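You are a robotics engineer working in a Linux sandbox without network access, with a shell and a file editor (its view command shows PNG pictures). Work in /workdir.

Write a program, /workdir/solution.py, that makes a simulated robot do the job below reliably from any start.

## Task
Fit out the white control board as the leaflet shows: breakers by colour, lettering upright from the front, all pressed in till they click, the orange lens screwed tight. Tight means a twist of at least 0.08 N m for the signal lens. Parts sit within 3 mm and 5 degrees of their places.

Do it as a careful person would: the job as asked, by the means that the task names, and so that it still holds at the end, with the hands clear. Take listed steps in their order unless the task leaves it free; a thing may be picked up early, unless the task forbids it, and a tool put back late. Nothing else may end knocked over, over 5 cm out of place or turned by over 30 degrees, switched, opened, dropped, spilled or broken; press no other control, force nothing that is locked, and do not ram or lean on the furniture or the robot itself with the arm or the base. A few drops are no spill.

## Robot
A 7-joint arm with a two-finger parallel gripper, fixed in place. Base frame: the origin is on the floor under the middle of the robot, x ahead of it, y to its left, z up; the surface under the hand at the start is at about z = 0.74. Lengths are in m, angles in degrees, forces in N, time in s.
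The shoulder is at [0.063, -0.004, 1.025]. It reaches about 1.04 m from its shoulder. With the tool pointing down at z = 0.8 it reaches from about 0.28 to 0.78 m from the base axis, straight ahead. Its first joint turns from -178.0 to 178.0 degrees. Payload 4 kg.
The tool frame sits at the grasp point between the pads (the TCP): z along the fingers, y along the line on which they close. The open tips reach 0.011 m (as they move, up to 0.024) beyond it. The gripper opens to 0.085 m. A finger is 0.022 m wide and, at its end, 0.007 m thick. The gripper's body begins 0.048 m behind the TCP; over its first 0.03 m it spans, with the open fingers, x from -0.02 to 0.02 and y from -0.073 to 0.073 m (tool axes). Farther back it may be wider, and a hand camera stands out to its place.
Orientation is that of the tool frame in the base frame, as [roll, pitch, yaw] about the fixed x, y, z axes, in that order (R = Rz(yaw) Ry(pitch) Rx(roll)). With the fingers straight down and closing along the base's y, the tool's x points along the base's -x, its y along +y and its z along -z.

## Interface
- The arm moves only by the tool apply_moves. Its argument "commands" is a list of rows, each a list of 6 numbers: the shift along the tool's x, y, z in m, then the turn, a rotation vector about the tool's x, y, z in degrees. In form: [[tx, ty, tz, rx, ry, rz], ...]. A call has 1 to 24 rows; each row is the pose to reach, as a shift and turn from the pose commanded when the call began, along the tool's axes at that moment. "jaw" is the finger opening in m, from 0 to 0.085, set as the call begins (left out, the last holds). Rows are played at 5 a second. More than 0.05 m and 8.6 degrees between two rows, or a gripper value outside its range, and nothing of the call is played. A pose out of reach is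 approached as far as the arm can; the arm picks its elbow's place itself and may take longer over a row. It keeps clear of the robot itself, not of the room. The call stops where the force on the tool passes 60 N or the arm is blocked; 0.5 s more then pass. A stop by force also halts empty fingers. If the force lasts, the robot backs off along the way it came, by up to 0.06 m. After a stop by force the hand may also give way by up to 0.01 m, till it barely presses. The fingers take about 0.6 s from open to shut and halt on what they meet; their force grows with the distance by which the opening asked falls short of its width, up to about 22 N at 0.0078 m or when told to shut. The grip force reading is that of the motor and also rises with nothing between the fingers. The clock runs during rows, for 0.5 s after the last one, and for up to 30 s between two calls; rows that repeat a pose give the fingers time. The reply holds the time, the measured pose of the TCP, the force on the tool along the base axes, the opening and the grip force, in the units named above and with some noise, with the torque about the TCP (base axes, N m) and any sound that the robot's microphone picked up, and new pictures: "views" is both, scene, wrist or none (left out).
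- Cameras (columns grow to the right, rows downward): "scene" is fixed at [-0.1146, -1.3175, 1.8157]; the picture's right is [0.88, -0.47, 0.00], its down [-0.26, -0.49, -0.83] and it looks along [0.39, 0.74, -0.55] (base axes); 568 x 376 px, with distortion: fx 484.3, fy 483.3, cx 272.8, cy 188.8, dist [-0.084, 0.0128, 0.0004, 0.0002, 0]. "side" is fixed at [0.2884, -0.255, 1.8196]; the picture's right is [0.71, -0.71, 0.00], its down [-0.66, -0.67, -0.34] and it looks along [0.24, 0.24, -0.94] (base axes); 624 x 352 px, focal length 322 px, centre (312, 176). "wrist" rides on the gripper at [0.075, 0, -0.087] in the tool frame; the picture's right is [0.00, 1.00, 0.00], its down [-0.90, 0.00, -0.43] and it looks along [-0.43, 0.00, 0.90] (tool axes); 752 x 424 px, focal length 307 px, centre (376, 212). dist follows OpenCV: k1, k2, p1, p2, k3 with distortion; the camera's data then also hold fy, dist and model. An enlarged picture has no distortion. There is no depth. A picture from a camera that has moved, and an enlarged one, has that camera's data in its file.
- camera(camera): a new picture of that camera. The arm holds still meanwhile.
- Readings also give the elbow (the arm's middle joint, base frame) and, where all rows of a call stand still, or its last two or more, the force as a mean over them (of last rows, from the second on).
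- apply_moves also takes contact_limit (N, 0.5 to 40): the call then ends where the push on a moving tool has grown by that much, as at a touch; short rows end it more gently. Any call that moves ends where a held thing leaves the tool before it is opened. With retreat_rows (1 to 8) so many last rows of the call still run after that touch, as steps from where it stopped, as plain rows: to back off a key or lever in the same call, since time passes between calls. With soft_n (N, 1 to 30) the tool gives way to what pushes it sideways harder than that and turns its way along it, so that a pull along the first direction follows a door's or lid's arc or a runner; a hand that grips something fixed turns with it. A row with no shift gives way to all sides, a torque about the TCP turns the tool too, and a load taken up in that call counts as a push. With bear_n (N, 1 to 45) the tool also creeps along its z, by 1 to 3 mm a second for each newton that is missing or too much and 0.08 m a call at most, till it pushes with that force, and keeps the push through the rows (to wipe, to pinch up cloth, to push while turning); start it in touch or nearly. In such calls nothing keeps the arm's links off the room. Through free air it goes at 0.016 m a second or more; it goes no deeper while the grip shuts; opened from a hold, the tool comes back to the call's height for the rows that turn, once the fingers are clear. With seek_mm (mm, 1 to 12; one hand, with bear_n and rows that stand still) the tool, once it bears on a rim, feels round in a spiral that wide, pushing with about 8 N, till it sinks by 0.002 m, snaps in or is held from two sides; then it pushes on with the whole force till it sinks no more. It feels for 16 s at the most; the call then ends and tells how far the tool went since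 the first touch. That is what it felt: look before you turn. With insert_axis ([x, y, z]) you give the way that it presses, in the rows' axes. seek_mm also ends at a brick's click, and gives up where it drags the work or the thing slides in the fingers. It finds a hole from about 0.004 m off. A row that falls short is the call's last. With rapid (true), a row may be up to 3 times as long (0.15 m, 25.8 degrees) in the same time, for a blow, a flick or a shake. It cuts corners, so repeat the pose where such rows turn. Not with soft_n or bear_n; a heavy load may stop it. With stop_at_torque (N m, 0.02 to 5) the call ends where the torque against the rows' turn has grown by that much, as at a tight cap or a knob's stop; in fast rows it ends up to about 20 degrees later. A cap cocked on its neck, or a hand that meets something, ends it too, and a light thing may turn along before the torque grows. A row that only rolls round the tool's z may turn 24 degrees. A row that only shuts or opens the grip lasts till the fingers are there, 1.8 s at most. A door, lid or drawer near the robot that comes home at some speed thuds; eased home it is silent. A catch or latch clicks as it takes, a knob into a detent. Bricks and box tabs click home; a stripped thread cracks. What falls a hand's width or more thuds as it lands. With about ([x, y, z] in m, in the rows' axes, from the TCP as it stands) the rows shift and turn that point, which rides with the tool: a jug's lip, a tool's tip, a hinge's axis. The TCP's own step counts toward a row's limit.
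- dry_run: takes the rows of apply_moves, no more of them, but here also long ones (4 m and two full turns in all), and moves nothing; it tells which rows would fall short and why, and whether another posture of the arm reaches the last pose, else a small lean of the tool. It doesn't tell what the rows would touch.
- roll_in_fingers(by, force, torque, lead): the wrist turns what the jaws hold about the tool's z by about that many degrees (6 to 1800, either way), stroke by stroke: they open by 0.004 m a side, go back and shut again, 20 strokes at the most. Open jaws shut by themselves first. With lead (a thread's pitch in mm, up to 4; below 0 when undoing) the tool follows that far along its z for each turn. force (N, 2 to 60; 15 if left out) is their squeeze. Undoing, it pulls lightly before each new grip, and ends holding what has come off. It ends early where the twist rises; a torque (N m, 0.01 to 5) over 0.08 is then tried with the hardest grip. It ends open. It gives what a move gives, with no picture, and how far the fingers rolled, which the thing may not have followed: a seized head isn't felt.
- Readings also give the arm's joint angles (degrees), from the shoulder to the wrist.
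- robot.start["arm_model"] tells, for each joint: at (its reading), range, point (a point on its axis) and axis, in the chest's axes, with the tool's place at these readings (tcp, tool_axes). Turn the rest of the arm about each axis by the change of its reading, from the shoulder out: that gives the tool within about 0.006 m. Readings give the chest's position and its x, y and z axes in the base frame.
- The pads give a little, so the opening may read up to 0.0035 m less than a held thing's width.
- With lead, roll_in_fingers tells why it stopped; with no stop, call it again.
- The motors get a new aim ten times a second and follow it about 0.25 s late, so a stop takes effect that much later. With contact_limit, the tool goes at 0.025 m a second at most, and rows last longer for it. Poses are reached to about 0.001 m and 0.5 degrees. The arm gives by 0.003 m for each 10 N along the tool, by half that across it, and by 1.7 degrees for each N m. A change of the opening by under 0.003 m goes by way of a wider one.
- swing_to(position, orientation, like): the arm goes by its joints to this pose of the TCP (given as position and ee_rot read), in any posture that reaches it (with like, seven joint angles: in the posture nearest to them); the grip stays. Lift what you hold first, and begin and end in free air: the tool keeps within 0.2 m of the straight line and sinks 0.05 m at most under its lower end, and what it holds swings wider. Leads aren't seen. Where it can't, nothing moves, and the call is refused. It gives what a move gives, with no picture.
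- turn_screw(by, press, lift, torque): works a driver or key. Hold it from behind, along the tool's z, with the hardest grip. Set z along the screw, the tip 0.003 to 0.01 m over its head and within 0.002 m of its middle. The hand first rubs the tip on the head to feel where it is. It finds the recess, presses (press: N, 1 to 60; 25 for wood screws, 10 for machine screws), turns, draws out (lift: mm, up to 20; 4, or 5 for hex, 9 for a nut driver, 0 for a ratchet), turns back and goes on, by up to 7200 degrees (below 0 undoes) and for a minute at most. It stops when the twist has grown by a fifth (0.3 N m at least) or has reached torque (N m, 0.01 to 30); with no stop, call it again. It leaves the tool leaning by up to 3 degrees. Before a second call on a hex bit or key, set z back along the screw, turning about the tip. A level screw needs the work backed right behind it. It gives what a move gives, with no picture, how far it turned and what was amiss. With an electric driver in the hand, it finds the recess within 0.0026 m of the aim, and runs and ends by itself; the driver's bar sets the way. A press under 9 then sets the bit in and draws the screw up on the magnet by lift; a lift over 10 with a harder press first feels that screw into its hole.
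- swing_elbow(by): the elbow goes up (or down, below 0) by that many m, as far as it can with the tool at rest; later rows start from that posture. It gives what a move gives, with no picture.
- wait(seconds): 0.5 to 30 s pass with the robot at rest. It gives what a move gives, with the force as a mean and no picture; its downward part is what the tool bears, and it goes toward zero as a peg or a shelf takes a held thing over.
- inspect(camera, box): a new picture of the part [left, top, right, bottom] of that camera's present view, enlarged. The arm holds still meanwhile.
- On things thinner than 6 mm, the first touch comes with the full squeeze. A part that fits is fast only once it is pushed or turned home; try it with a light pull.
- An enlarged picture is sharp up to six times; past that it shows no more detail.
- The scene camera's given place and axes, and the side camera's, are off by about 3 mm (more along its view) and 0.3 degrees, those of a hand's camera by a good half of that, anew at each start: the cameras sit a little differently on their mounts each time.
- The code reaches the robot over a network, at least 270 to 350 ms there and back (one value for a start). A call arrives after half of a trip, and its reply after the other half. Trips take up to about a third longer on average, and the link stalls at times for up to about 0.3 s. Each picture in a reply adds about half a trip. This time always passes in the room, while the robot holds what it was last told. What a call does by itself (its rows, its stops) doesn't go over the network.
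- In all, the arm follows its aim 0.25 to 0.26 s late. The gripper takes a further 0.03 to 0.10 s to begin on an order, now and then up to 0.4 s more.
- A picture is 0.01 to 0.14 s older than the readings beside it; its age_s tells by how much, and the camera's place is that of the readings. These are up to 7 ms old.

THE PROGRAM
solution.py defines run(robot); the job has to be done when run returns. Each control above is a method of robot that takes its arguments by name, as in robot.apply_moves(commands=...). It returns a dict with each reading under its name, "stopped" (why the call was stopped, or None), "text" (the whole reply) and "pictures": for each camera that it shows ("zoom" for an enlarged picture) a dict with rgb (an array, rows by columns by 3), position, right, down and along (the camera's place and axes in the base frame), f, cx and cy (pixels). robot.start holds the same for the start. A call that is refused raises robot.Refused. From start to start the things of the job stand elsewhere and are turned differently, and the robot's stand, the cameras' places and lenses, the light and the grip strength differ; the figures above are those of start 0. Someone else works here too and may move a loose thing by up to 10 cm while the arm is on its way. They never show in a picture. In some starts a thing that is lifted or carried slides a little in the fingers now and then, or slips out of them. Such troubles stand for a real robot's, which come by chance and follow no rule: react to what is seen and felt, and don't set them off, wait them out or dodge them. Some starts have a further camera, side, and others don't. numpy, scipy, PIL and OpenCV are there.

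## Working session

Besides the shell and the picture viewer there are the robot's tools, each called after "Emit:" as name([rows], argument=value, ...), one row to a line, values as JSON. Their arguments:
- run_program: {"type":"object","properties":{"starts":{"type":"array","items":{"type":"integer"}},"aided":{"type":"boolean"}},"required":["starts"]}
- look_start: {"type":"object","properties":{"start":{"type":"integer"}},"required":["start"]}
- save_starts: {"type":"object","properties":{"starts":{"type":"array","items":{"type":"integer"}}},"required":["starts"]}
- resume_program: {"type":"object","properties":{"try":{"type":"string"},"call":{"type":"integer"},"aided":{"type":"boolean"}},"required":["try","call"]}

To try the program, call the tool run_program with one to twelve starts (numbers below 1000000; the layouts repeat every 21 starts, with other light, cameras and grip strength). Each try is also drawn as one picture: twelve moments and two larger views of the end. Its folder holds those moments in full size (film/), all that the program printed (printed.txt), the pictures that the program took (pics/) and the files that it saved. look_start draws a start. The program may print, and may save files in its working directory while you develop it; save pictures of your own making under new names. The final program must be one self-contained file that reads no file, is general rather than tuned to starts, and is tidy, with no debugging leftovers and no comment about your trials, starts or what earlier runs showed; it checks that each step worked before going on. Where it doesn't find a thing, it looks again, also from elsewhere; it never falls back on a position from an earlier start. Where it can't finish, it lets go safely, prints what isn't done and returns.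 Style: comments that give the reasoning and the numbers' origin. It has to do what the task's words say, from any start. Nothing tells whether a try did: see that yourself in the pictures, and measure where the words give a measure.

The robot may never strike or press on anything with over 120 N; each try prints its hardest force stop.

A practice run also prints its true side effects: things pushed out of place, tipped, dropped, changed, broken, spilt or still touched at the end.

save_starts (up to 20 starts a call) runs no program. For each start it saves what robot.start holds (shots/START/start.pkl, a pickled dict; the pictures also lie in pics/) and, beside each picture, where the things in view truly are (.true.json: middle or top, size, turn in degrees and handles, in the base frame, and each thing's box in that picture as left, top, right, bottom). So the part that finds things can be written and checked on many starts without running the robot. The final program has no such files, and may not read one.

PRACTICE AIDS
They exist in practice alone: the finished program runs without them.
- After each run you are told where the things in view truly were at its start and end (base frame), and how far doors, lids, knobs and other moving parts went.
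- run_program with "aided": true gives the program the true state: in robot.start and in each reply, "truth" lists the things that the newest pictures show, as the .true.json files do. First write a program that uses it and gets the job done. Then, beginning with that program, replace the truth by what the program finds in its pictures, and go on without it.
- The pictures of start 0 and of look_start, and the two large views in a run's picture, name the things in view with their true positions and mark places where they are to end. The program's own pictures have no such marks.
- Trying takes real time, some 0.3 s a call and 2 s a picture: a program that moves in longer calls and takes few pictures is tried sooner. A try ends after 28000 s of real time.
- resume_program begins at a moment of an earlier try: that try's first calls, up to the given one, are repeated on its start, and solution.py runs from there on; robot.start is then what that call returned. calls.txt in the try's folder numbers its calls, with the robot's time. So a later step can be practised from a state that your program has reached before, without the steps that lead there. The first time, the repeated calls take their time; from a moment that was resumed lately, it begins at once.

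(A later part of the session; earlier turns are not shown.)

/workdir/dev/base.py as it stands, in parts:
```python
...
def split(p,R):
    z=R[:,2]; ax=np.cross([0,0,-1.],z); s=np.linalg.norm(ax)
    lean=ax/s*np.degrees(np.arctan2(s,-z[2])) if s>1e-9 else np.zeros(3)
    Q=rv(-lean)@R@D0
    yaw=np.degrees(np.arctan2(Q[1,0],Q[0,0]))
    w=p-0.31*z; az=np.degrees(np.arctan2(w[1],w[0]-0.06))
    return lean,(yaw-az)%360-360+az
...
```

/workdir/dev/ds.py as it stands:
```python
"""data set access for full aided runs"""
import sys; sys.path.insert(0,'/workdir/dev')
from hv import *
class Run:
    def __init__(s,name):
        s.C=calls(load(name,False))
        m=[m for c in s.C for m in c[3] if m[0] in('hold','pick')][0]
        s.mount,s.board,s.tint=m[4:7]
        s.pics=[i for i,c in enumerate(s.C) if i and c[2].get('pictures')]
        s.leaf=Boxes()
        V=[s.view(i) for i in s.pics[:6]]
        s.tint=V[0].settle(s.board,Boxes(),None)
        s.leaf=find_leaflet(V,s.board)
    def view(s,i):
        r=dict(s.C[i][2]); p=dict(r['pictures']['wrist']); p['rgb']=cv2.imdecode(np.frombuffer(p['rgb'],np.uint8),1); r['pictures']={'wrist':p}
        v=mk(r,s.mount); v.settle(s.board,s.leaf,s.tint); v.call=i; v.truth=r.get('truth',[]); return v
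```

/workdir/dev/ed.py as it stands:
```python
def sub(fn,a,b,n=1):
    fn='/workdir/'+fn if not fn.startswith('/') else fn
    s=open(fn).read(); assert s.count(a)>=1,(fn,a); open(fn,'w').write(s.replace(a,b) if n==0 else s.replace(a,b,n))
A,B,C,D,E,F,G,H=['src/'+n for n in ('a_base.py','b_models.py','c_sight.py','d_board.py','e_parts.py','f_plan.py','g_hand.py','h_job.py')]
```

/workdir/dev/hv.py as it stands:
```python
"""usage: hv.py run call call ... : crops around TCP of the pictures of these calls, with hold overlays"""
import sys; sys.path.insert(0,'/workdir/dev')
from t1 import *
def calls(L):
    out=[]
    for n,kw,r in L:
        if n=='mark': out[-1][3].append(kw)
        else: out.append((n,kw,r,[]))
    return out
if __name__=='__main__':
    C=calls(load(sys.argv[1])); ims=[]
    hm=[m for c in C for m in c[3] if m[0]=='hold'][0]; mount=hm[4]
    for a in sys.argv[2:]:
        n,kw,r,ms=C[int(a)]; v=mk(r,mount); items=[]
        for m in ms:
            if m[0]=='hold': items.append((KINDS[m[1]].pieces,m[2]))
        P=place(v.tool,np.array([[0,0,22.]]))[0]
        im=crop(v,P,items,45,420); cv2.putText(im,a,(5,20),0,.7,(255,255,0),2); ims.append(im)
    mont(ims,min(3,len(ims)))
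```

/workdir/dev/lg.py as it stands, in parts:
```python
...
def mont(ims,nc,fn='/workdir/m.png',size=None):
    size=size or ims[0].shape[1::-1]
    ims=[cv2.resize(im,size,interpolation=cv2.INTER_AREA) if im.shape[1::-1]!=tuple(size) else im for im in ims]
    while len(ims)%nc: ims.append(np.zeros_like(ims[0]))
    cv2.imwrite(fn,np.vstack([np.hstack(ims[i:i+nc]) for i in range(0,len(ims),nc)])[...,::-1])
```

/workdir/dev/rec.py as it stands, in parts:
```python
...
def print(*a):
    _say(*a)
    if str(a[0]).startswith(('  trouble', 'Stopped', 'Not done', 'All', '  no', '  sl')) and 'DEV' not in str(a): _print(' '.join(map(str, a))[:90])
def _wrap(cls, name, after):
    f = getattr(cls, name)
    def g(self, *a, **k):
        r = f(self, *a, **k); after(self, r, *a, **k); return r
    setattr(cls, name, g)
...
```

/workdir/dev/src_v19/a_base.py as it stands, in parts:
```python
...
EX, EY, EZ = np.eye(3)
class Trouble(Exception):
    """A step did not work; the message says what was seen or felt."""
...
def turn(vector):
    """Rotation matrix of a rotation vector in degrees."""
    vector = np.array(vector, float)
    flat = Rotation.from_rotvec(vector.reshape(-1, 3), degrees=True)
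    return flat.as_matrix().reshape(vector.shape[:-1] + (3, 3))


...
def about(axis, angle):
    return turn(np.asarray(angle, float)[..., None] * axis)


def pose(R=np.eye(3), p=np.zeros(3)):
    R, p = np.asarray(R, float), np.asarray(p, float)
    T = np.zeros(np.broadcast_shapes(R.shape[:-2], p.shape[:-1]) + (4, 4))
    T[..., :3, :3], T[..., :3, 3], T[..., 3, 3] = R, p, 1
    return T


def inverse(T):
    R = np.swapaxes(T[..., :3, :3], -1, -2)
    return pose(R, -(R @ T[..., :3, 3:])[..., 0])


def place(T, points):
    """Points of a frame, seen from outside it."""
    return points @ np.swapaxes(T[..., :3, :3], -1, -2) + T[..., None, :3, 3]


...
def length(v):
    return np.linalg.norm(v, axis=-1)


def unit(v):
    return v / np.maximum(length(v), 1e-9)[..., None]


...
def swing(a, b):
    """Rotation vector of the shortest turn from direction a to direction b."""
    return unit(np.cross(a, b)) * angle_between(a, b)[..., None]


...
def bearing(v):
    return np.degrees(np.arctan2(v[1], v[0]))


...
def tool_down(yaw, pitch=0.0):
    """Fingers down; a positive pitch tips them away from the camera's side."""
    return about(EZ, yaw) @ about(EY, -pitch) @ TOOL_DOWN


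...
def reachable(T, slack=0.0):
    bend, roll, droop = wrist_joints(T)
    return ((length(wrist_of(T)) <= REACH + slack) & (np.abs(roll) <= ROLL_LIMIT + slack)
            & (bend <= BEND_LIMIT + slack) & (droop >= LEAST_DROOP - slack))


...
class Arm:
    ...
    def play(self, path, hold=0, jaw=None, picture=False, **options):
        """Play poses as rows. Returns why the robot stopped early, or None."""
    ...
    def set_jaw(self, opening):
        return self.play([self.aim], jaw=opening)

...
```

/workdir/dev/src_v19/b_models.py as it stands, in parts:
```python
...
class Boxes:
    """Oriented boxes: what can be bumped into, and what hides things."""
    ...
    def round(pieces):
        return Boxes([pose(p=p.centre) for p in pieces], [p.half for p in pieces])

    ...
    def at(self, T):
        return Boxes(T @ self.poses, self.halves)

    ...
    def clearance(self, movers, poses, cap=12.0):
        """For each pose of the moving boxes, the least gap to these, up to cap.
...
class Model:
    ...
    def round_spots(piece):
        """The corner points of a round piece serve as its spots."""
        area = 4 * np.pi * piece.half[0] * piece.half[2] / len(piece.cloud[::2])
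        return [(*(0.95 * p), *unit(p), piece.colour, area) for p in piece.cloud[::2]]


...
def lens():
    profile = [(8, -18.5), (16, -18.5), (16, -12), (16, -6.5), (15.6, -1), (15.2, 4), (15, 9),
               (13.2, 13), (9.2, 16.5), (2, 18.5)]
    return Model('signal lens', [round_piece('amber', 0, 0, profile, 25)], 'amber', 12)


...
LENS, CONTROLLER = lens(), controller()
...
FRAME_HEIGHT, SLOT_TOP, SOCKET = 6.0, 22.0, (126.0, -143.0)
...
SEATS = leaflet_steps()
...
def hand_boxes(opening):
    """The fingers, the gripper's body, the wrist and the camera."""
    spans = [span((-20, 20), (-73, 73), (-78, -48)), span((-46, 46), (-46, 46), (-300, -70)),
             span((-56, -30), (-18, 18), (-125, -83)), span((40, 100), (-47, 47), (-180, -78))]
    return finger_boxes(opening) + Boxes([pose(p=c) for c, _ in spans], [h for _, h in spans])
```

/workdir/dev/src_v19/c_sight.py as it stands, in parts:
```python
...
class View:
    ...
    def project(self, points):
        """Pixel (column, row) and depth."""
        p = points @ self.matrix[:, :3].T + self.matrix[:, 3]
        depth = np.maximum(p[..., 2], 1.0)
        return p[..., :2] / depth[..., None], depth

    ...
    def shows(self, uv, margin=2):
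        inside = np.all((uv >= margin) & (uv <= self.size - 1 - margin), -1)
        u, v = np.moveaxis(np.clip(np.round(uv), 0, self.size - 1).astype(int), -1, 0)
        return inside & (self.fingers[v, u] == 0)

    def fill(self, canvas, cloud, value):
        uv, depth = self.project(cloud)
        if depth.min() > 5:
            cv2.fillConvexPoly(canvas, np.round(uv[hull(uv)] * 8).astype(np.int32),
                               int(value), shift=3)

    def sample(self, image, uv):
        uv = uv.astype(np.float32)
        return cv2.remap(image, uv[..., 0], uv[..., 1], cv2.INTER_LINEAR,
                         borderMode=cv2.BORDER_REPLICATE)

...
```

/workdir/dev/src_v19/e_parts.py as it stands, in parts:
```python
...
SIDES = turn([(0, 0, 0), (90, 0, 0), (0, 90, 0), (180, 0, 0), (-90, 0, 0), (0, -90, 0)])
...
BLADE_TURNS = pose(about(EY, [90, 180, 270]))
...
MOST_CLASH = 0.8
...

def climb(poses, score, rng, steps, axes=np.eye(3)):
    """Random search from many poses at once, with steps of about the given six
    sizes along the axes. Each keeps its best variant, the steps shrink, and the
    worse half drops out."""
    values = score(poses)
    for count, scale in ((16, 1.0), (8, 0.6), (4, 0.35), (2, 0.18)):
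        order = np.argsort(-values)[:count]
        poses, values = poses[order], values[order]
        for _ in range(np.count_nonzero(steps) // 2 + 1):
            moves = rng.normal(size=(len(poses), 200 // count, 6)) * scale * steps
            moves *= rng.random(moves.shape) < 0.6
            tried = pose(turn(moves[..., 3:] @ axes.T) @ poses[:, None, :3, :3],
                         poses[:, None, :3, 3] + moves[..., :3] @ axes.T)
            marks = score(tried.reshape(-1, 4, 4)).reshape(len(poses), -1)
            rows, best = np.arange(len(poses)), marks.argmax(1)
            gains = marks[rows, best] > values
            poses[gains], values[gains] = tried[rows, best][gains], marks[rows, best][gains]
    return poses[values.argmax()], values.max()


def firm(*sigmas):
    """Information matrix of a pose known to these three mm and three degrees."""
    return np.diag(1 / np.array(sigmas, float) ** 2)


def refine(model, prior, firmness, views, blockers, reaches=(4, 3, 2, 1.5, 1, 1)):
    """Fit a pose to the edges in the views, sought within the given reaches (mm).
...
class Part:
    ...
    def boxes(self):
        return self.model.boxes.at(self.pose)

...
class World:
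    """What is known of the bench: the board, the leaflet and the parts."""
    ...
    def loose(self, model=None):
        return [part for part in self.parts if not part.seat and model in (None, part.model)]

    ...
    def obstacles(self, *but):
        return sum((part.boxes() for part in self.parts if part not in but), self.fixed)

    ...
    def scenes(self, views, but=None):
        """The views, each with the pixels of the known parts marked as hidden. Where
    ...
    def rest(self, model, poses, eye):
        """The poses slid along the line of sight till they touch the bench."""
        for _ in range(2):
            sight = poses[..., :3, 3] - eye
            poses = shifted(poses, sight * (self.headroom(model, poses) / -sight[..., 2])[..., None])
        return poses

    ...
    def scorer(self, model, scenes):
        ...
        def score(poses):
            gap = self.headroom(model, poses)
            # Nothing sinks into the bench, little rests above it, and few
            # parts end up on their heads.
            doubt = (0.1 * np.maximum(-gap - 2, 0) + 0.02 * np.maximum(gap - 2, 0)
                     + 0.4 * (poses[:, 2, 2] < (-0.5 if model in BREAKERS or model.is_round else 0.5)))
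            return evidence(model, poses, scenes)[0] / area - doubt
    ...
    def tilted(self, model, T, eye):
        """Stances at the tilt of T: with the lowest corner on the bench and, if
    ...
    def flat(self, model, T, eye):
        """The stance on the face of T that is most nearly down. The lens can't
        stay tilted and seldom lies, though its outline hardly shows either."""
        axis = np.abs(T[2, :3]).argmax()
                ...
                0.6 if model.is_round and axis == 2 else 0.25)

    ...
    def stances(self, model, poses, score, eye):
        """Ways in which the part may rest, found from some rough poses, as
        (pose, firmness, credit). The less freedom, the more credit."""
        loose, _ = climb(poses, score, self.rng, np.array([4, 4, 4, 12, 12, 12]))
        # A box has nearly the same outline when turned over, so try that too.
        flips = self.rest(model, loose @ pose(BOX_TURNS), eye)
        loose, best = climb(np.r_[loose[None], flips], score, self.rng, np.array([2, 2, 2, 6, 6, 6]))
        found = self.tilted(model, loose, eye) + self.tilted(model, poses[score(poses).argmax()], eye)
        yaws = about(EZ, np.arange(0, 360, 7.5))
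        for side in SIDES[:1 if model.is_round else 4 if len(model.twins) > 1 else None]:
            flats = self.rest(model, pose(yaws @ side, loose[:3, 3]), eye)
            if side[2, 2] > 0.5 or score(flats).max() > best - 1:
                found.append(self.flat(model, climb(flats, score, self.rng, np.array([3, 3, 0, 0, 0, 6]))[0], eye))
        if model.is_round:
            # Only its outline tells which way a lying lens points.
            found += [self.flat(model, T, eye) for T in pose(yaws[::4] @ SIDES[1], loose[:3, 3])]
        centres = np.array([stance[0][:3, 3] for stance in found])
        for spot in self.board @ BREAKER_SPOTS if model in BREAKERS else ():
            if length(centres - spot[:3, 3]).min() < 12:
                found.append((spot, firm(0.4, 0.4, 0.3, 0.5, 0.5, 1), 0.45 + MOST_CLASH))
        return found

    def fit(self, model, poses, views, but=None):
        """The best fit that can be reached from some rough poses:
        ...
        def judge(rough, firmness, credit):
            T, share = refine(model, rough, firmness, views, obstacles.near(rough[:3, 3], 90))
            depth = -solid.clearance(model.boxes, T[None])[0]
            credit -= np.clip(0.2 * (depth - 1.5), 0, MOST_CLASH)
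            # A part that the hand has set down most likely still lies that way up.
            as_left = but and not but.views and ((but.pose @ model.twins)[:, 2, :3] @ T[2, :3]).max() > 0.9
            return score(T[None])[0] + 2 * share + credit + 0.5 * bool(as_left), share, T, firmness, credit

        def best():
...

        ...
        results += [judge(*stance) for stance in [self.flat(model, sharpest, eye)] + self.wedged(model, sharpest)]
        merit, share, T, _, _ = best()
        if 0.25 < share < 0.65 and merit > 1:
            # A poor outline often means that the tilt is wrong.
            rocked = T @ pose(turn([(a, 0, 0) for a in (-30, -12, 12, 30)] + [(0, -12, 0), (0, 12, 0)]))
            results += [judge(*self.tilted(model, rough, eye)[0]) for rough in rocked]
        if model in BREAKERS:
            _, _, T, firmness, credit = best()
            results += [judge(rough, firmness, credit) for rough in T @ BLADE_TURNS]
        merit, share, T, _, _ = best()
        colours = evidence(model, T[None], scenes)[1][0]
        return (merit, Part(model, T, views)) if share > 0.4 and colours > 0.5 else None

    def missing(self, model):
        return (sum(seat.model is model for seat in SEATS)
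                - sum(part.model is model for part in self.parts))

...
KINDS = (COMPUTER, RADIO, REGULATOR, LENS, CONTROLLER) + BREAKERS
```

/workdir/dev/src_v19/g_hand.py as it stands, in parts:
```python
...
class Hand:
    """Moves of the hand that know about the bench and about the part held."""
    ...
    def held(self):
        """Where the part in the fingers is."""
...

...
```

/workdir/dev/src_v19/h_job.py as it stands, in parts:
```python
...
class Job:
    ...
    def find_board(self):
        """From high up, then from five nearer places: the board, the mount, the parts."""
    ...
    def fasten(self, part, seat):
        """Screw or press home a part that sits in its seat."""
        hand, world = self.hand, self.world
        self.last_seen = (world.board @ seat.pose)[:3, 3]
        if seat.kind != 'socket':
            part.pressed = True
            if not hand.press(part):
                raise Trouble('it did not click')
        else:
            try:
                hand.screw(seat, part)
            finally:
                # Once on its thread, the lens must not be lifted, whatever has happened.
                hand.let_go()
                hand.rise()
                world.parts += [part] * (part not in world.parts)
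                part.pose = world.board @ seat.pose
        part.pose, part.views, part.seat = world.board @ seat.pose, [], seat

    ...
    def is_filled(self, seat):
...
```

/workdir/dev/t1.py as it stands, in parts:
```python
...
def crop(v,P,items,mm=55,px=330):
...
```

```bash
cd /workdir/dev && cat > x_lens.py <<'EOF'
_rng = [None]; _travel = Hand.travel; _fresh = [False]; _left = [7]; _jam = [True]
_wrap(Hand, 'pick', lambda h, r, m: _fresh.__setitem__(0, m.seat.kind == 'socket' and m.part.model is LENS))
def _work(j):
    j.find_board()
    for k in range(4):
        if not j.is_filled(SEATS[3]):
            j.lost = dict.fromkeys(KINDS, 0); j.fill(SEATS[3])
    for seat in SEATS:
        if seat is not SEATS[3]:
            p = Part(seat.model, np.eye(4), []); p.seat = seat; j.world.parts.append(p)
Job.work = _work
def _travel2(h, goal, jaw=None, picture=False):
    g = _rng[0] = _rng[0] or np.random.default_rng(int(abs(h.world.board[0, 3] * 1e6)))
    fresh, _fresh[0] = _fresh[0], False
    if h.part and fresh and _left[0]:
        _left[0] -= 1
        for _ in range(200):
            p = place(h.world.board, np.array([[g.uniform(-130, 150), g.uniform(-380, 100), g.uniform(65, 85)]]))[0]
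            T = pose(about(about(EZ, g.uniform(0, 360)) @ EX, g.uniform(0, 50)) @ tool_down(bearing(-p)), p)
            load = hand_boxes(h.width + 8) + h.part.model.boxes.at(inverse(h.grip))
            if reachable(T) and h.world.obstacles().clearance(load, T[None])[0] > 8: break
        _travel(h, T)
        h.arm.set_jaw(h.width + 8); h.arm.play([h.arm.aim], hold=2)
        h.arm.set_jaw(h.width - 12)
        raise Trouble('DEV drop %s at %s' % (h.part.model.name, (h.held()[:3, 3] - h.world.board[:3, 3]).round()))
    return _travel(h, goal, jaw, picture)
Hand.travel = _travel2
_wind = Hand.wind
def _wind2(h, seat, angles, **k):
    if _jam[0] and (h.wound > 0 or _rng[0].random() < 0.4):
        _jam[0] = False
        raise Trouble('DEV screw trouble at wound %.0f' % h.wound)
    return _wind(h, seat, angles, **k)
Hand.wind = _wind2
EOF
cat > l3.py <<'EOF'
"""lens fit details: l3.py run call..."""
from ds import *
R=Run(sys.argv[1]); ims=[]
for a in sys.argv[2:]:
    c,*p=a.split(':'); v=R.view(int(c)); W=World(R.board,R.leaf)
    T0=pose(p=R.board[:3,3]+np.array(eval(p[0]),float))
    W.fit(LENS,T0[None],[v]); res=sorted(W.all,key=lambda r:-r[0])
    for r in res[:5]: print(c,'%.2f sh %.2f cr %.2f'%(r[0],r[1],r[4]),(r[2][:3,3]-R.board[:3,3]).round(1),r[2][:3,2].round(2))
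    s=max(res,key=lambda r:r[1])
    for r in (res[0],s): ims.append(crop(v,r[2][:3,3],[(LENS.pieces,r[2])],32,400))
mont(ims,4)
EOF
python l3.py 115 167:-4.7,-201,8 189:-191,-188,-3 324:74.6,-193.6,12 340:74,-193,12
```

```text
167 3.86 sh 0.20 cr 0.60 [   3.2 -201.5   10.5] [-0. -0.  1.]
167 3.65 sh 0.56 cr 0.00 [  -2.7 -201.    13.8] [-0.22  0.    0.98]
167 3.59 sh 0.70 cr 0.25 [  -4.  -201.3    8.1] [-1.    0.08 -0.  ]
167 3.38 sh 0.18 cr 0.00 [   1.2 -201.5   15. ] [ 0.39 -0.05  0.92]
167 3.37 sh 0.60 cr 0.25 [  -4.3 -201.2    8.1] [-1.    0.08 -0.  ]
189 3.99 sh 0.48 cr 0.60 [-190.4 -185.2   -0.5] [-0. -0.  1.]
189 3.76 sh 0.74 cr 0.00 [-189.8 -184.6    1.4] [0.08 0.09 0.99]
189 3.67 sh 0.58 cr 0.00 [-190.3 -186.     1.7] [ 0.02 -0.06  1.  ]
189 3.58 sh 0.42 cr -0.02 [-189.9 -185.3    4.6] [-0.22 -0.49  0.85]
189 3.57 sh 0.53 cr 0.00 [-190.4 -185.9    1.6] [ 0.   -0.06  1.  ]
324 4.03 sh 0.25 cr 0.60 [  78.  -193.3   18.5] [0. 0. 1.]
324 4.00 sh 0.25 cr 0.60 [  77.5 -193.1   18.5] [0. 0. 1.]
324 3.71 sh 0.37 cr -0.10 [  78.1 -193.4   19.9] [0.26 0.02 0.96]
324 3.61 sh 0.31 cr -0.08 [  76.9 -193.6   15.8] [ 0.14 -0.23  0.96]
324 3.59 sh 0.32 cr 0.00 [  76.6 -194.4   16.8] [ 0.03 -0.08  1.  ]
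340 4.24 sh 0.32 cr 0.60 [  72.6 -192.3   18.5] [0. 0. 1.]
340 4.06 sh 0.23 cr 0.60 [  73.  -192.6   18.5] [0. 0. 1.]
340 4.02 sh 0.50 cr -0.12 [  73.9 -194.9   14.3] [-0.1   0.16  0.98]
340 4.02 sh 0.44 cr 0.00 [  73.5 -195.4   14.6] [0.   0.28 0.96]
340 3.90 sh 0.46 cr 0.00 [  74.3 -192.9   14.9] [0.01 0.45 0.89]
```

View /workdir/m.png

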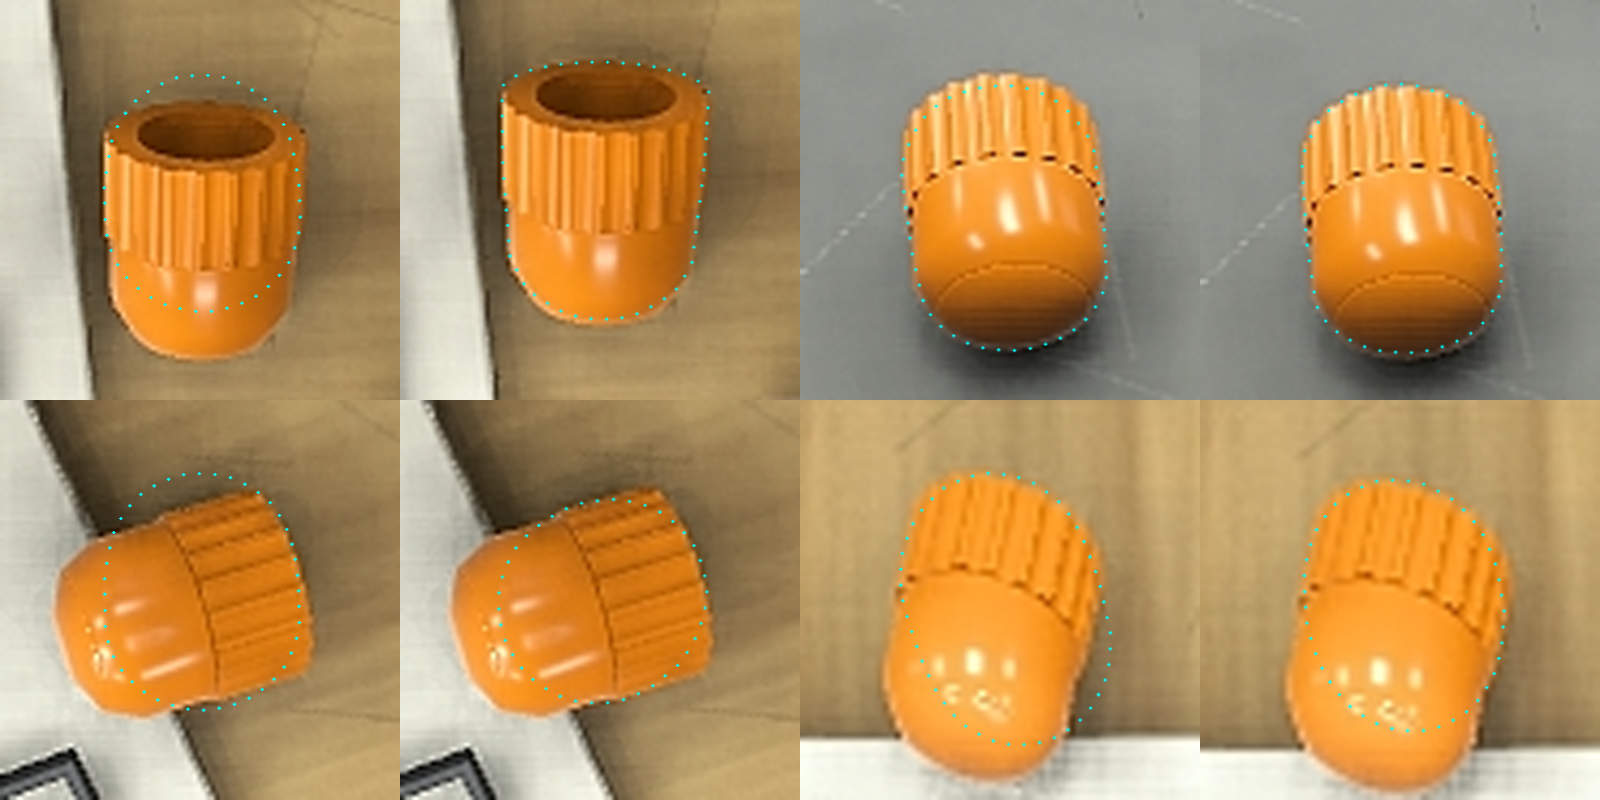

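```bash
cd /workdir/dev && python3 - <<'EOF'
from ed import *
sub(B,'''        """The corner points of a round piece serve as its spots."""
        area = 4 * np.pi * piece.half[0] * piece.half[2] / len(piece.cloud[::2])
        return [(*(0.95 * p), *unit(p), piece.colour, area) for p in piece.cloud[::2]]
''','''        """A ring of 20 spots on each stretch of a round piece's profile."""
        profile = piece.cloud[piece.cloud[:, 1] == 0]
        return [(*R @ (a + b) / 2, *R @ unit(np.cross(EY, b - a)), piece.colour, np.pi * (a + b)[0] * length(b - a) / 20)
                for a, b in zip(profile, profile[1:]) for R in about(EZ, np.arange(0, 360, 18))]
''')
sub(B,'''    profile = [(8, -18.5), (16, -18.5), (16, -12), (16, -6.5), (15.6, -1), (15.2, 4), (15, 9),
               (13.2, 13), (9.2, 16.5), (2, 18.5)]
''','''    profile = [(2, -18.5), (11, -18.5), (16, -18.5), (16, -15), (16, -11), (16, -6.5), (15.6, -1), (15.2, 4),
               (15, 9), (13.2, 13), (9.2, 16.5), (2, 18.5)]
''')
sub(E,'''            found += [self.flat(model, T, eye) for T in pose(yaws[::4] @ SIDES[1], loose[:3, 3])]
''','''            found += [self.flat(model, T, eye) for T in pose(yaws[::4] @ SIDES[1], loose[:3, 3])]
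            # On its socket it is 13 to 20 mm over the plate, as far as it has been screwed.
            socket = self.board @ pose(p=(*SOCKET, 16.5 - model.foot))
            if length(loose[:3, 3] - socket[:3, 3]) < 35:
                found.append((socket, firm(0.7, 0.7, 3, 1, 1, 8), 0.9 + MOST_CLASH))
''')
sub(H,'''                part.pose = world.board @ seat.pose
        part.pose''','''                part.pose, part.views = world.board @ seat.pose, []
        part.pose''')
EOF
python l3.py 115 167:-4.7,-201,8 189:-191,-188,-3 324:74.6,-193.6,12 340:74,-193,12 221:126,-143,31 271:126,-143,31 292:203,-140,8 223:126,-143,31
```

```text
167 4.08 sh 0.95 cr 0.00 [  -4.1 -201.1   10.1] [-0.99  0.08 -0.11]
167 4.06 sh 0.95 cr 0.00 [  -4.  -201.1   10.3] [-0.99  0.09 -0.11]
167 4.04 sh 0.90 cr 0.00 [  -3.8 -201.2   10.3] [-1.    0.08 -0.05]
167 3.81 sh 0.92 cr -0.30 [  -4.6 -201.     9.3] [-0.98  0.09 -0.17]
167 3.72 sh 0.63 cr 0.25 [  -5.  -201.     8.1] [-1.   0.1 -0. ]
189 3.82 sh 0.85 cr 0.00 [-190.  -185.1    2. ] [0.06 0.08 0.99]
189 3.76 sh 0.84 cr 0.00 [-189.9 -184.9    1.8] [0.07 0.08 0.99]
189 3.69 sh 0.79 cr 0.00 [-189.9 -185.1    1.8] [0.06 0.05 1.  ]
189 3.57 sh 0.73 cr 0.00 [-189.8 -183.9    0.7] [0.03 0.07 1.  ]
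189 3.57 sh 0.43 cr 0.60 [-189.3 -183.    -0.4] [0. 0. 1.]
324 4.15 sh 0.92 cr 0.00 [  76.2 -186.7   13.7] [0.2  0.91 0.36]
324 3.66 sh 0.65 cr 0.25 [  76.6 -187.1   15. ] [ 0.07  1.   -0.  ]
324 3.61 sh 0.63 cr 0.25 [  76.5 -187.1   14.9] [0.09 1.   0.  ]
324 2.83 sh 0.29 cr 0.60 [  74.5 -193.5   18.5] [ 0. -0.  1.]
324 2.65 sh 0.25 cr 0.25 [  75.7 -187.1   15. ] [0.45 0.89 0.  ]
340 3.30 sh 0.71 cr -0.32 [  74.3 -191.6   16.3] [-0.3  -0.56  0.77]
340 3.24 sh 0.47 cr 0.25 [  74.3 -191.7   16. ] [-0.11 -0.99 -0.  ]
340 3.19 sh 0.43 cr 0.25 [  74.2 -191.8   16. ] [-0.39 -0.92  0.  ]
340 2.88 sh 0.28 cr 0.60 [  73.8 -192.4   18.5] [-0.  0.  1.]
340 2.83 sh 0.25 cr 0.60 [  74.4 -192.5   18.5] [-0. -0.  1.]
221 3.99 sh 0.90 cr 0.90 [ 125.8 -143.1   35.4] [0. 0. 1.]
221 2.53 sh 0.50 cr -0.20 [ 129.7 -137.    18.5] [-0.  0.  1.]
221 2.46 sh 0.47 cr -0.20 [ 129.5 -136.8   18.5] [0. 0. 1.]
221 2.13 sh 0.88 cr -0.95 [ 125.9 -143.    34.9] [0.01 0.02 1.  ]
221 2.13 sh 0.43 cr -0.55 [ 129.1 -137.5   16. ] [0.5  0.87 0.  ]
271 2.50 sh 0.50 cr -0.55 [ 121.8 -128.1   16. ] [-0.42  0.91 -0.  ]
271 2.48 sh 0.58 cr -0.80 [ 121.1 -130.9   23.7] [-0.37  0.41  0.83]
271 2.43 sh 0.47 cr -0.20 [ 120.9 -127.6   18.5] [ 0. -0.  1.]
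271 2.40 sh 0.46 cr -0.20 [ 121.1 -127.8   18.5] [-0. -0.  1.]
271 2.39 sh 0.52 cr -0.80 [ 121.8 -128.2   16.1] [-0.36  0.92 -0.16]
292 2.23 sh 0.79 cr -0.80 [ 204.7 -138.4    4.4] [-0.63 -0.62  0.46]
292 2.12 sh 0.61 cr -0.55 [ 204.7 -138.1   -0.3] [-0.73 -0.69  0.  ]
292 2.05 sh 0.66 cr -0.80 [ 205.1 -137.9    1.7] [-0.69 -0.67  0.26]
292 1.99 sh 0.49 cr -0.20 [ 203.6 -140.1   10.5] [-0.  0.  1.]
292 1.84 sh 0.51 cr -0.80 [ 205.  -138.    -1.3] [-0.73 -0.69 -0.03]
223 4.11 sh 0.89 cr 0.90 [ 125.7 -143.4   35. ] [-0.  0.  1.]
223 2.69 sh 0.52 cr -0.20 [ 123.9 -133.8   18.5] [ 0. -0.  1.]
223 2.50 sh 0.42 cr -0.20 [ 124.2 -133.8   18.5] [-0. -0.  1.]
223 2.41 sh 0.51 cr -0.55 [ 124.1 -133.4   16. ] [-0.44  0.9   0.  ]
223 2.36 sh 0.46 cr -0.55 [ 123.7 -133.6   16. ] [-0.08  1.   -0.  ]
```

View /workdir/m.png

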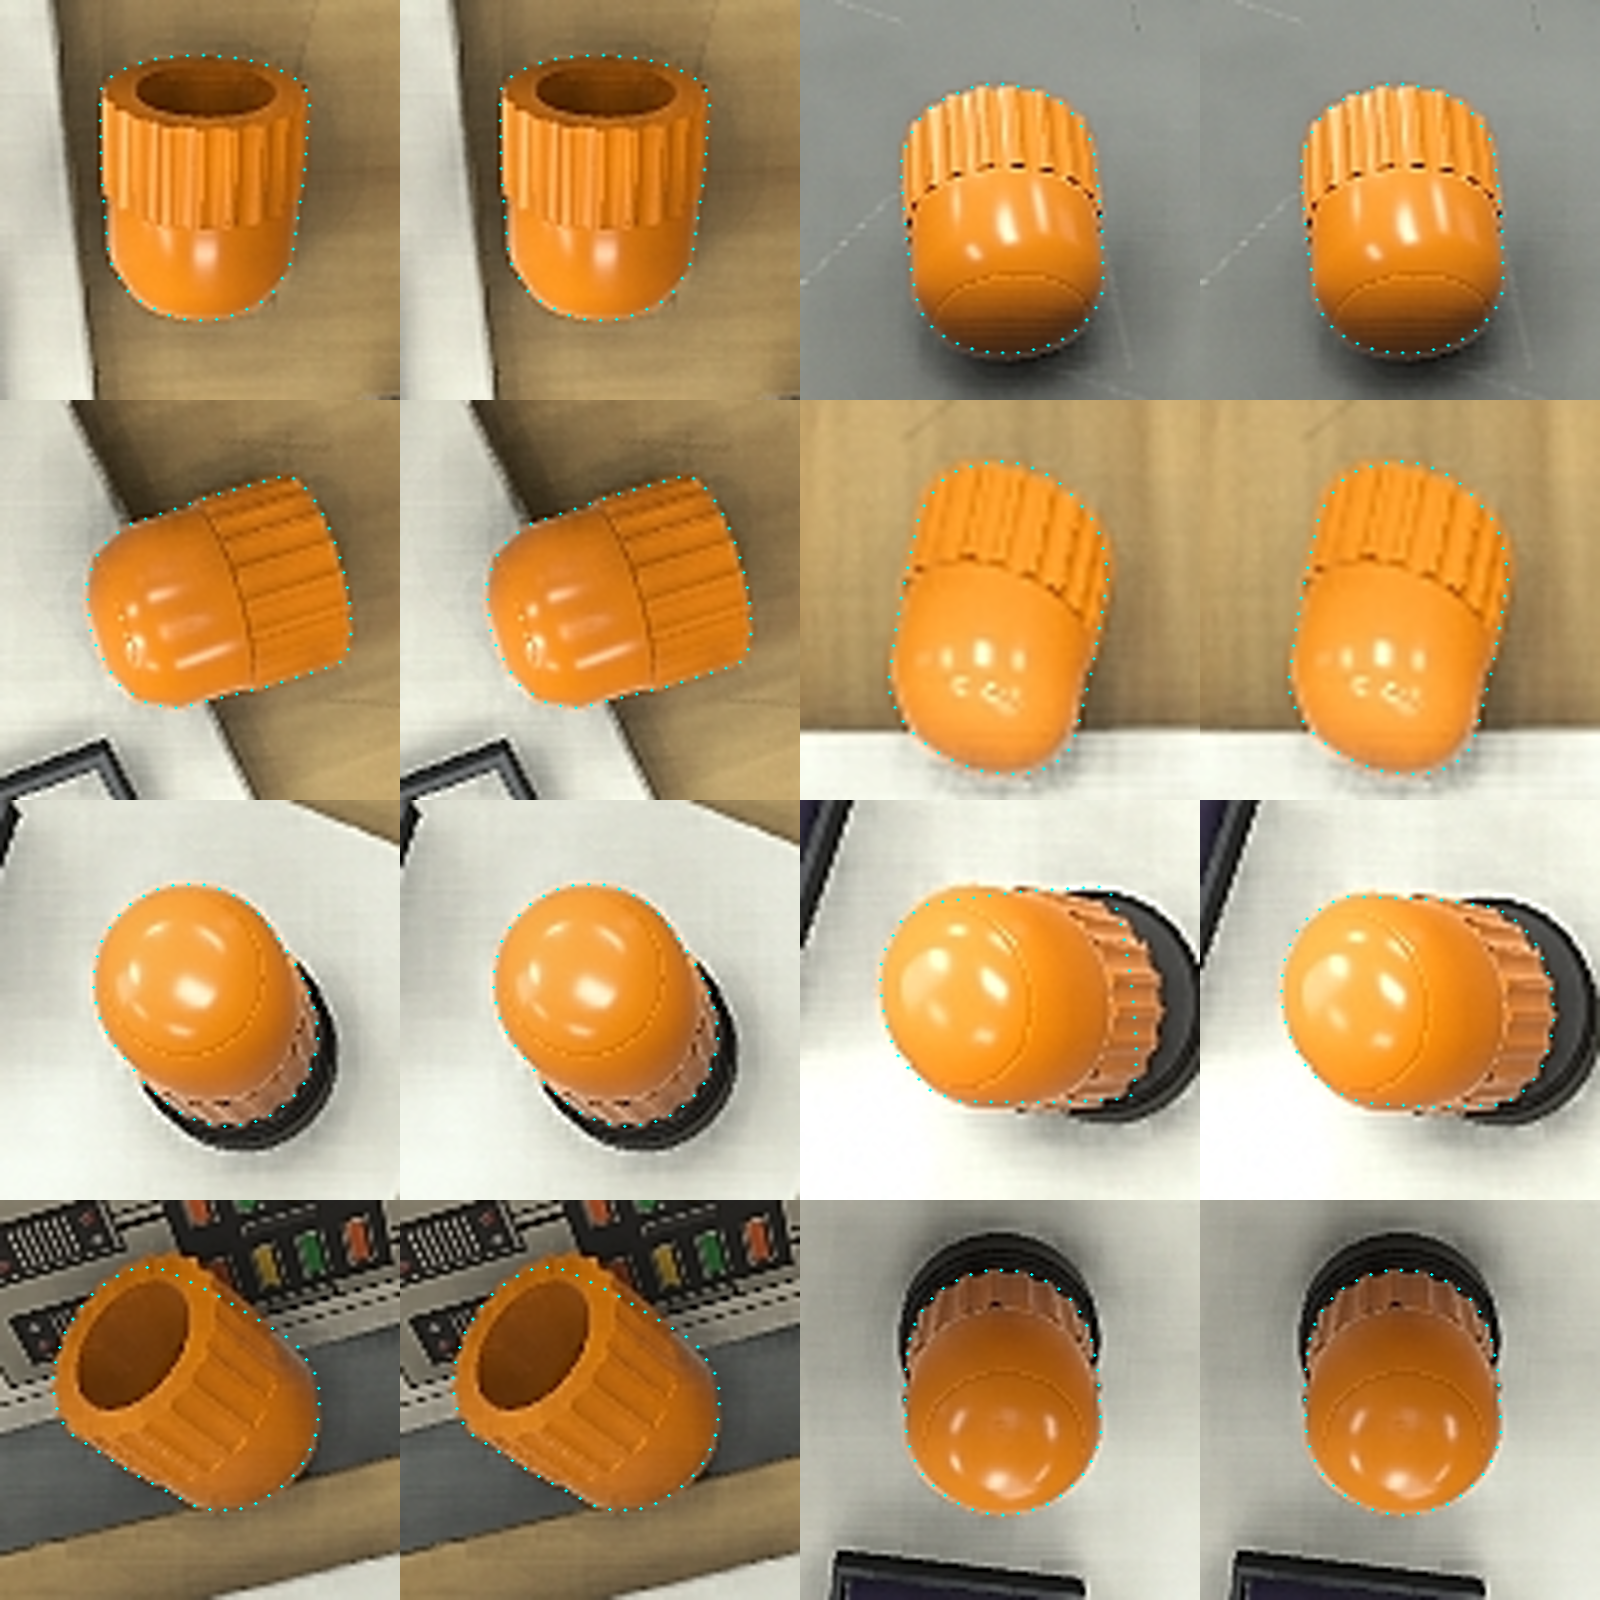

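```bash
cd /workdir/dev && python3 - <<'EOF'
from ed import *
sub(E,'''def climb(poses''','''def ribbing(T, view):
    """From -1 to 1: how much more the brightness ripples round the lens where that
    pose has its ribs (the lower 16 mm) than where it has its smooth dome."""
    outward = about(EZ, np.arange(0, 360, 2.0))[:, :, 0]
    wall = place(T, 15.5 * outward + np.array([-16, -13, -10, -7, -4, 1, 3, 5, 7, 9])[:, None, None] * EZ)
    uv = view.project(wall)[0]
    seen = view.shows(uv).all(0) & (outward @ T[:3, :3].T @ unit(view.eye - T[:3, 3]) > 0.25)
    if seen.sum() < 15:
        return 0.0
    bright = view.sample(view.image, uv).mean(-1)
    ripple = np.abs(np.roll(bright, 3, 1) + np.roll(bright, -3, 1) - 2 * bright) / (bright + 0.1)
    ribs, dome = np.median(ripple[:, seen].reshape(2, -1), 1) + 0.005
    return np.clip(np.log(ribs / dome), -1, 1)


def climb(poses''')
sub(E,'''            return score(T[None])[0] + 2 * share + credit + 0.5 * bool(as_left), share, T, firmness, credit
''','''            ribs = np.mean([ribbing(T, view) for view in views]) if model.is_round else 0.0
            return score(T[None])[0] + 2 * share + credit + 0.5 * (bool(as_left) + ribs), share, T, firmness, credit
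''')
sub(E,'''            results += [judge(rough, firmness, credit) for rough in T @ BLADE_TURNS]
''','''            results += [judge(rough, firmness, credit) for rough in T @ BLADE_TURNS]
        if model.is_round:
            # The lens has much the same outline end for end, and tipped towards the eye as away.
            axis, centre = best()[2][:3, 2:].T
            mirrored = axis - 2 * (axis @ unit(centre - eye)) * unit(centre - eye)
            for rough in pose(turn(swing(EZ, np.array([-axis, mirrored, -mirrored]))), centre):
                results += [judge(*self.tilted(model, rough, eye)[0]), judge(*self.flat(model, rough, eye))]
''')
EOF
sed -i "s/print(c,'%.2f sh %.2f cr %.2f'%(r\[0\],r\[1\],r\[4\])/print(c,'%.2f sh %.2f cr %.2f rib %.2f'%(r[0],r[1],r[4],ribbing(r[2],v))/; s/res\[:5\]/res[:4]/" l3.py
python l3.py 115 167:-4.7,-201,8 189:-191,-188,-3 191:-191,-188,-3 324:74.6,-193.6,12 340:74,-193,12 292:203,-140,8 153:60,-355,10 223:126,-143,31
```

```text
167 4.58 sh 0.95 cr 0.00 rib 1.00 [  -4.1 -201.1   10.1] [-0.99  0.08 -0.11]
167 4.56 sh 0.95 cr 0.00 rib 1.00 [  -4.  -201.1   10.3] [-0.99  0.09 -0.11]
167 4.54 sh 0.90 cr 0.00 rib 1.00 [  -3.8 -201.2   10.3] [-1.    0.08 -0.05]
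167 4.31 sh 0.92 cr -0.30 rib 1.00 [  -4.6 -201.     9.3] [-0.98  0.09 -0.17]
189 3.37 sh 0.85 cr 0.00 rib -0.90 [-190.  -185.1    2. ] [0.06 0.08 0.99]
189 3.33 sh 0.79 cr 0.00 rib -0.72 [-189.9 -185.1    1.8] [0.06 0.05 1.  ]
189 3.31 sh 0.84 cr 0.00 rib -0.90 [-189.9 -184.9    1.8] [0.07 0.08 0.99]
189 3.28 sh 0.43 cr 0.60 rib -0.57 [-189.3 -183.    -0.4] [0. 0. 1.]
191 3.37 sh 0.56 cr 0.25 rib -0.26 [-187.7 -179.9   -3. ] [0.48 0.87 0.  ]
191 3.27 sh 0.44 cr 0.60 rib -0.68 [-189.1 -182.3   -0.5] [-0.  0.  1.]
191 3.27 sh 0.82 cr 0.00 rib -0.94 [-190.2 -184.1    1.5] [0.05 0.12 0.99]
191 3.26 sh 0.51 cr 0.25 rib -0.29 [-187.9 -180.    -3. ] [0.49 0.87 0.  ]
324 4.35 sh 0.92 cr 0.00 rib 0.39 [  76.2 -186.7   13.7] [0.2  0.91 0.36]
324 3.67 sh 0.65 cr 0.25 rib 0.01 [  76.6 -187.1   15. ] [ 0.07  1.   -0.  ]
324 3.60 sh 0.63 cr 0.25 rib -0.03 [  76.5 -187.1   14.9] [0.09 1.   0.  ]
324 3.44 sh 0.57 cr 0.25 rib -0.14 [  76.5 -187.    14.7] [0.05 1.   0.  ]
340 3.19 sh 0.71 cr -0.32 rib -0.21 [  74.3 -191.6   16.3] [-0.3  -0.56  0.77]
340 2.98 sh 0.53 cr 0.25 rib -1.00 [  74.2 -191.7   16. ] [-0.19 -0.98  0.  ]
340 2.81 sh 0.28 cr 0.60 rib -0.15 [  73.8 -192.4   18.5] [-0.  0.  1.]
340 2.81 sh 0.32 cr -0.01 rib 1.00 [  74.9 -191.4   13.2] [0.22 0.98 0.  ]
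292 2.10 sh 0.45 cr 0.00 rib 0.00 [ 203.7 -140.1   10.5] [-0. -0.  1.]
292 1.99 sh 0.49 cr -0.20 rib 0.00 [ 203.6 -140.1   10.5] [-0.  0.  1.]
292 1.82 sh 0.61 cr -0.55 rib -0.61 [ 204.7 -138.1   -0.3] [-0.73 -0.69  0.  ]
292 1.75 sh 0.66 cr -0.80 rib 0.00 [ 203.5 -140.2    3.9] [-0.35 -0.19  0.92]
153 3.77 sh 0.76 cr 0.60 rib 0.00 [  59.4 -354.3   10.5] [0. 0. 1.]
153 3.75 sh 0.74 cr 0.60 rib 0.00 [  59.5 -354.3   10.5] [0. 0. 1.]
153 3.71 sh 0.78 cr 0.00 rib 1.00 [  59.6 -354.4   10.7] [-0.    0.03  1.  ]
153 3.71 sh 0.72 cr 0.60 rib 0.00 [  59.5 -354.4   10.5] [-0.  0.  1.]
223 4.61 sh 0.89 cr 0.90 rib 1.00 [ 125.7 -143.4   35. ] [-0.  0.  1.]
223 3.19 sh 0.52 cr -0.20 rib 1.00 [ 123.9 -133.8   18.5] [ 0. -0.  1.]
223 3.00 sh 0.42 cr -0.20 rib 1.00 [ 124.2 -133.8   18.5] [-0. -0.  1.]
223 2.68 sh 0.61 cr -0.80 rib 1.00 [ 124.  -134.4   20.4] [-0.03 -0.08  1.  ]
```

```bash
cd /workdir/dev && cat > l4.py <<'EOF'
from ds import *
R=Run('028_start115'); W=World(R.board,R.leaf)
V=[R.view(c) for c in (189,190,191)]
r=W.fit(LENS,pose(p=R.board[:3,3]+[-191,-188,-3])[None],V[1:]); T=r[1].pose; print(W.last,T[:3,3]-R.board[:3,3],T[:3,2])
ims=[]
for v in V:
    sc=W.scorer(LENS,W.scenes([v])); print(unit(T[:3,3]-v.eye).round(2),sc(T[None]),ribbing(T,v))
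    for f in (firm(5,5,.3,.2,.2,8),firm(5,5,5,8,8,8)):
        U,sh=refine(LENS,T,f,[v],Boxes()); print('   ',round(sh,2),sc(U[None]),U[:3,3]-R.board[:3,3],U[:3,2].round(2))
    ims.append(crop(v,T[:3,3],[(LENS.pieces,T)],32,500))
mont(ims,3)
EOF
python l4.py
```

```text
(np.float64(4.298687881428276), np.float64(0.7222222222222222), np.float64(0.9975316858496741), np.float64(0.25)) [-191.62 -188.24   -2.96] [-0.39 -0.92 -0.  ]
[ 0.23  0.61 -0.76] [2.17] 1.0
    0.86 [2.15] [-191.53 -188.34   -2.9 ] [-0.4  -0.92 -0.  ]
    0.87 [2.13] [-191.76 -188.9    -2.3 ] [-0.39 -0.92 -0.02]
[-0.33  0.14 -0.93] [2.07] 1.0
    0.94 [2.12] [-191.26 -188.49   -2.94] [-0.38 -0.93 -0.  ]
    0.97 [2.01] [-190.44 -188.49   -0.89] [-0.39 -0.92 -0.04]
[ 0.26  0.59 -0.77] [2.15] 0.98811954
    0.87 [2.15] [-191.79 -187.95   -2.84] [-0.4  -0.92 -0.  ]
    0.89 [2.13] [-192.09 -188.54   -2.21] [-0.4  -0.92 -0.04]
```

View /workdir/m.png

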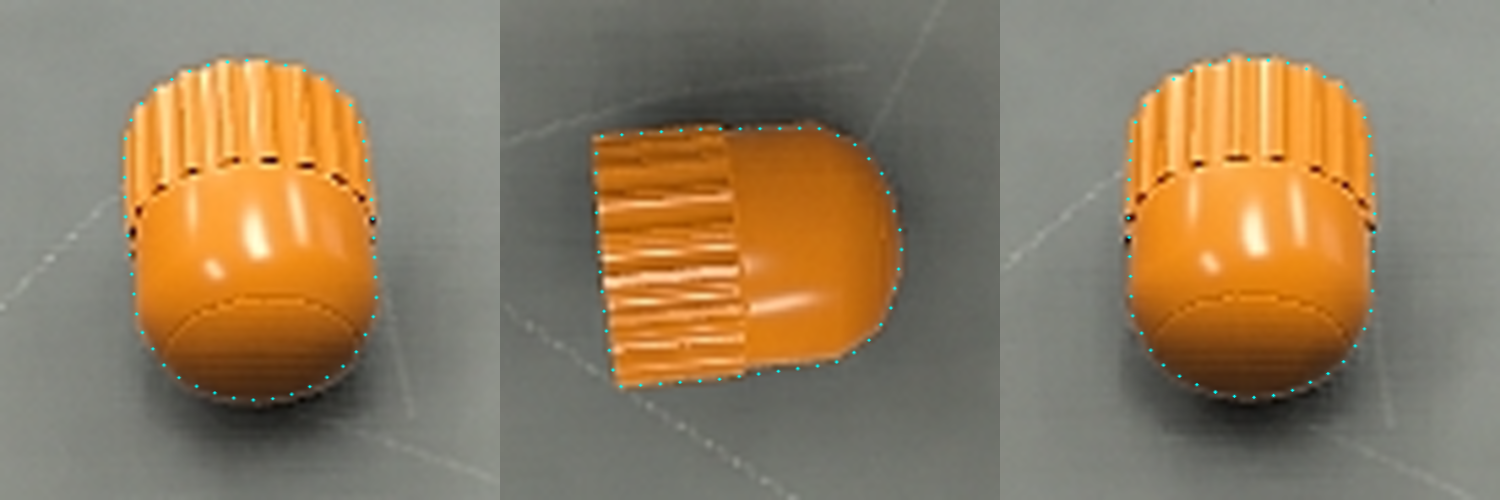

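```bash
cd /workdir/dev && python3 - <<'EOF'
from ed import *
sub(E,'''            # Only its outline tells which way a lying lens points.
            found += [self.flat(model, T, eye) for T in pose(yaws[::4] @ SIDES[1], loose[:3, 3])]
''','''            # Colour doesn't tell which way the lens points, so it is tried all ways round.
            for R in np.r_[yaws[::6] @ SIDES[1], yaws[3::8] @ about(EX, 55), yaws[7::8] @ about(EX, 125)]:
                T = self.rest(model, pose(R, loose[:3, 3]), eye)
                T, _ = climb(T[None], score, self.rng, np.array([3, 3, 0, 0, 0, 6]))
                found.append(self.flat(model, T, eye) if abs(R[2, 2]) < 0.1 else self.tilted(model, T, eye)[0])
''')
sub(E,'''        if model.is_round:
            # The lens has much the same outline end for end, and tipped towards the eye as away.
            axis, centre = best()[2][:3, 2:].T
            mirrored = axis - 2 * (axis @ unit(centre - eye)) * unit(centre - eye)
            for rough in pose(turn(swing(EZ, np.array([-axis, mirrored, -mirrored]))), centre):
                results += [judge(*self.tilted(model, rough, eye)[0]), judge(*self.flat(model, rough, eye))]
''','')
EOF
sed -i "s/res\[:4\]/res[:3]/" l3.py
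time python l3.py 115 167:-4.7,-201,8 189:-191,-188,-3 191:-191,-188,-3 324:74.6,-193.6,12 340:74,-193,12 292:203,-140,8 153:60,-355,10 223:126,-143,31
```

```text
167 4.58 sh 0.95 cr 0.00 rib 1.00 [  -4.1 -201.1   10.1] [-0.99  0.08 -0.11]
167 4.56 sh 0.95 cr 0.00 rib 1.00 [  -4.  -201.1   10.3] [-0.99  0.09 -0.11]
167 4.54 sh 0.90 cr 0.00 rib 1.00 [  -3.8 -201.2   10.3] [-1.    0.08 -0.05]
189 4.65 sh 0.87 cr 0.25 rib 1.00 [-191.5 -188.3   -3. ] [-0.39 -0.92 -0.  ]
189 4.59 sh 0.84 cr 0.25 rib 1.00 [-191.5 -188.3   -3. ] [-0.4  -0.92 -0.  ]
189 4.56 sh 0.83 cr 0.25 rib 1.00 [-191.5 -188.3   -3. ] [-0.4  -0.92 -0.  ]
191 4.69 sh 0.89 cr 0.25 rib 1.00 [-191.8 -187.9   -2.9] [-0.4  -0.92 -0.  ]
191 4.65 sh 0.87 cr 0.25 rib 1.00 [-191.8 -187.9   -2.9] [-0.4  -0.92 -0.  ]
191 4.58 sh 0.84 cr 0.25 rib 1.00 [-191.8 -187.9   -2.9] [-0.39 -0.92 -0.  ]
324 4.35 sh 0.92 cr 0.00 rib 0.39 [  76.2 -186.7   13.7] [0.2  0.91 0.36]
324 4.24 sh 0.89 cr 0.00 rib 0.28 [  76.6 -187.    15.1] [0.18 0.93 0.34]
324 3.67 sh 0.65 cr 0.25 rib 0.03 [  76.6 -187.2   15. ] [0.07 1.   0.  ]
340 4.82 sh 0.99 cr 0.00 rib 1.00 [  75.9 -185.5   16.5] [0.14 0.9  0.41]
340 4.25 sh 0.72 cr 0.25 rib 0.69 [  76.  -185.9   15. ] [0.24 0.97 0.  ]
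340 4.21 sh 0.67 cr 0.25 rib 0.86 [  75.9 -186.4   15. ] [0.24 0.97 0.  ]
292 2.04 sh 0.69 cr -0.80 rib 0.96 [ 204.3 -139.     6. ] [-0.48 -0.43 -0.76]
292 1.99 sh 0.49 cr -0.20 rib 0.00 [ 203.6 -140.1   10.5] [-0.  0.  1.]
292 1.93 sh 0.56 cr -0.55 rib 0.23 [ 209.2 -133.6    3. ] [ 0.65  0.76 -0.  ]
153 3.77 sh 0.76 cr 0.60 rib 0.00 [  59.4 -354.3   10.5] [0. 0. 1.]
153 3.75 sh 0.74 cr 0.60 rib 0.00 [  59.5 -354.3   10.5] [0. 0. 1.]
153 3.71 sh 0.78 cr 0.00 rib 1.00 [  59.6 -354.4   10.7] [-0.    0.03  1.  ]
223 4.61 sh 0.89 cr 0.90 rib 1.00 [ 125.7 -143.4   35. ] [-0.  0.  1.]
223 3.19 sh 0.52 cr -0.20 rib 1.00 [ 123.9 -133.8   18.5] [ 0. -0.  1.]
223 3.00 sh 0.42 cr -0.20 rib 1.00 [ 124.2 -133.8   18.5] [-0. -0.  1.]
real	0m6.181s
user	0m7.432s
sys	0m0.210s
```

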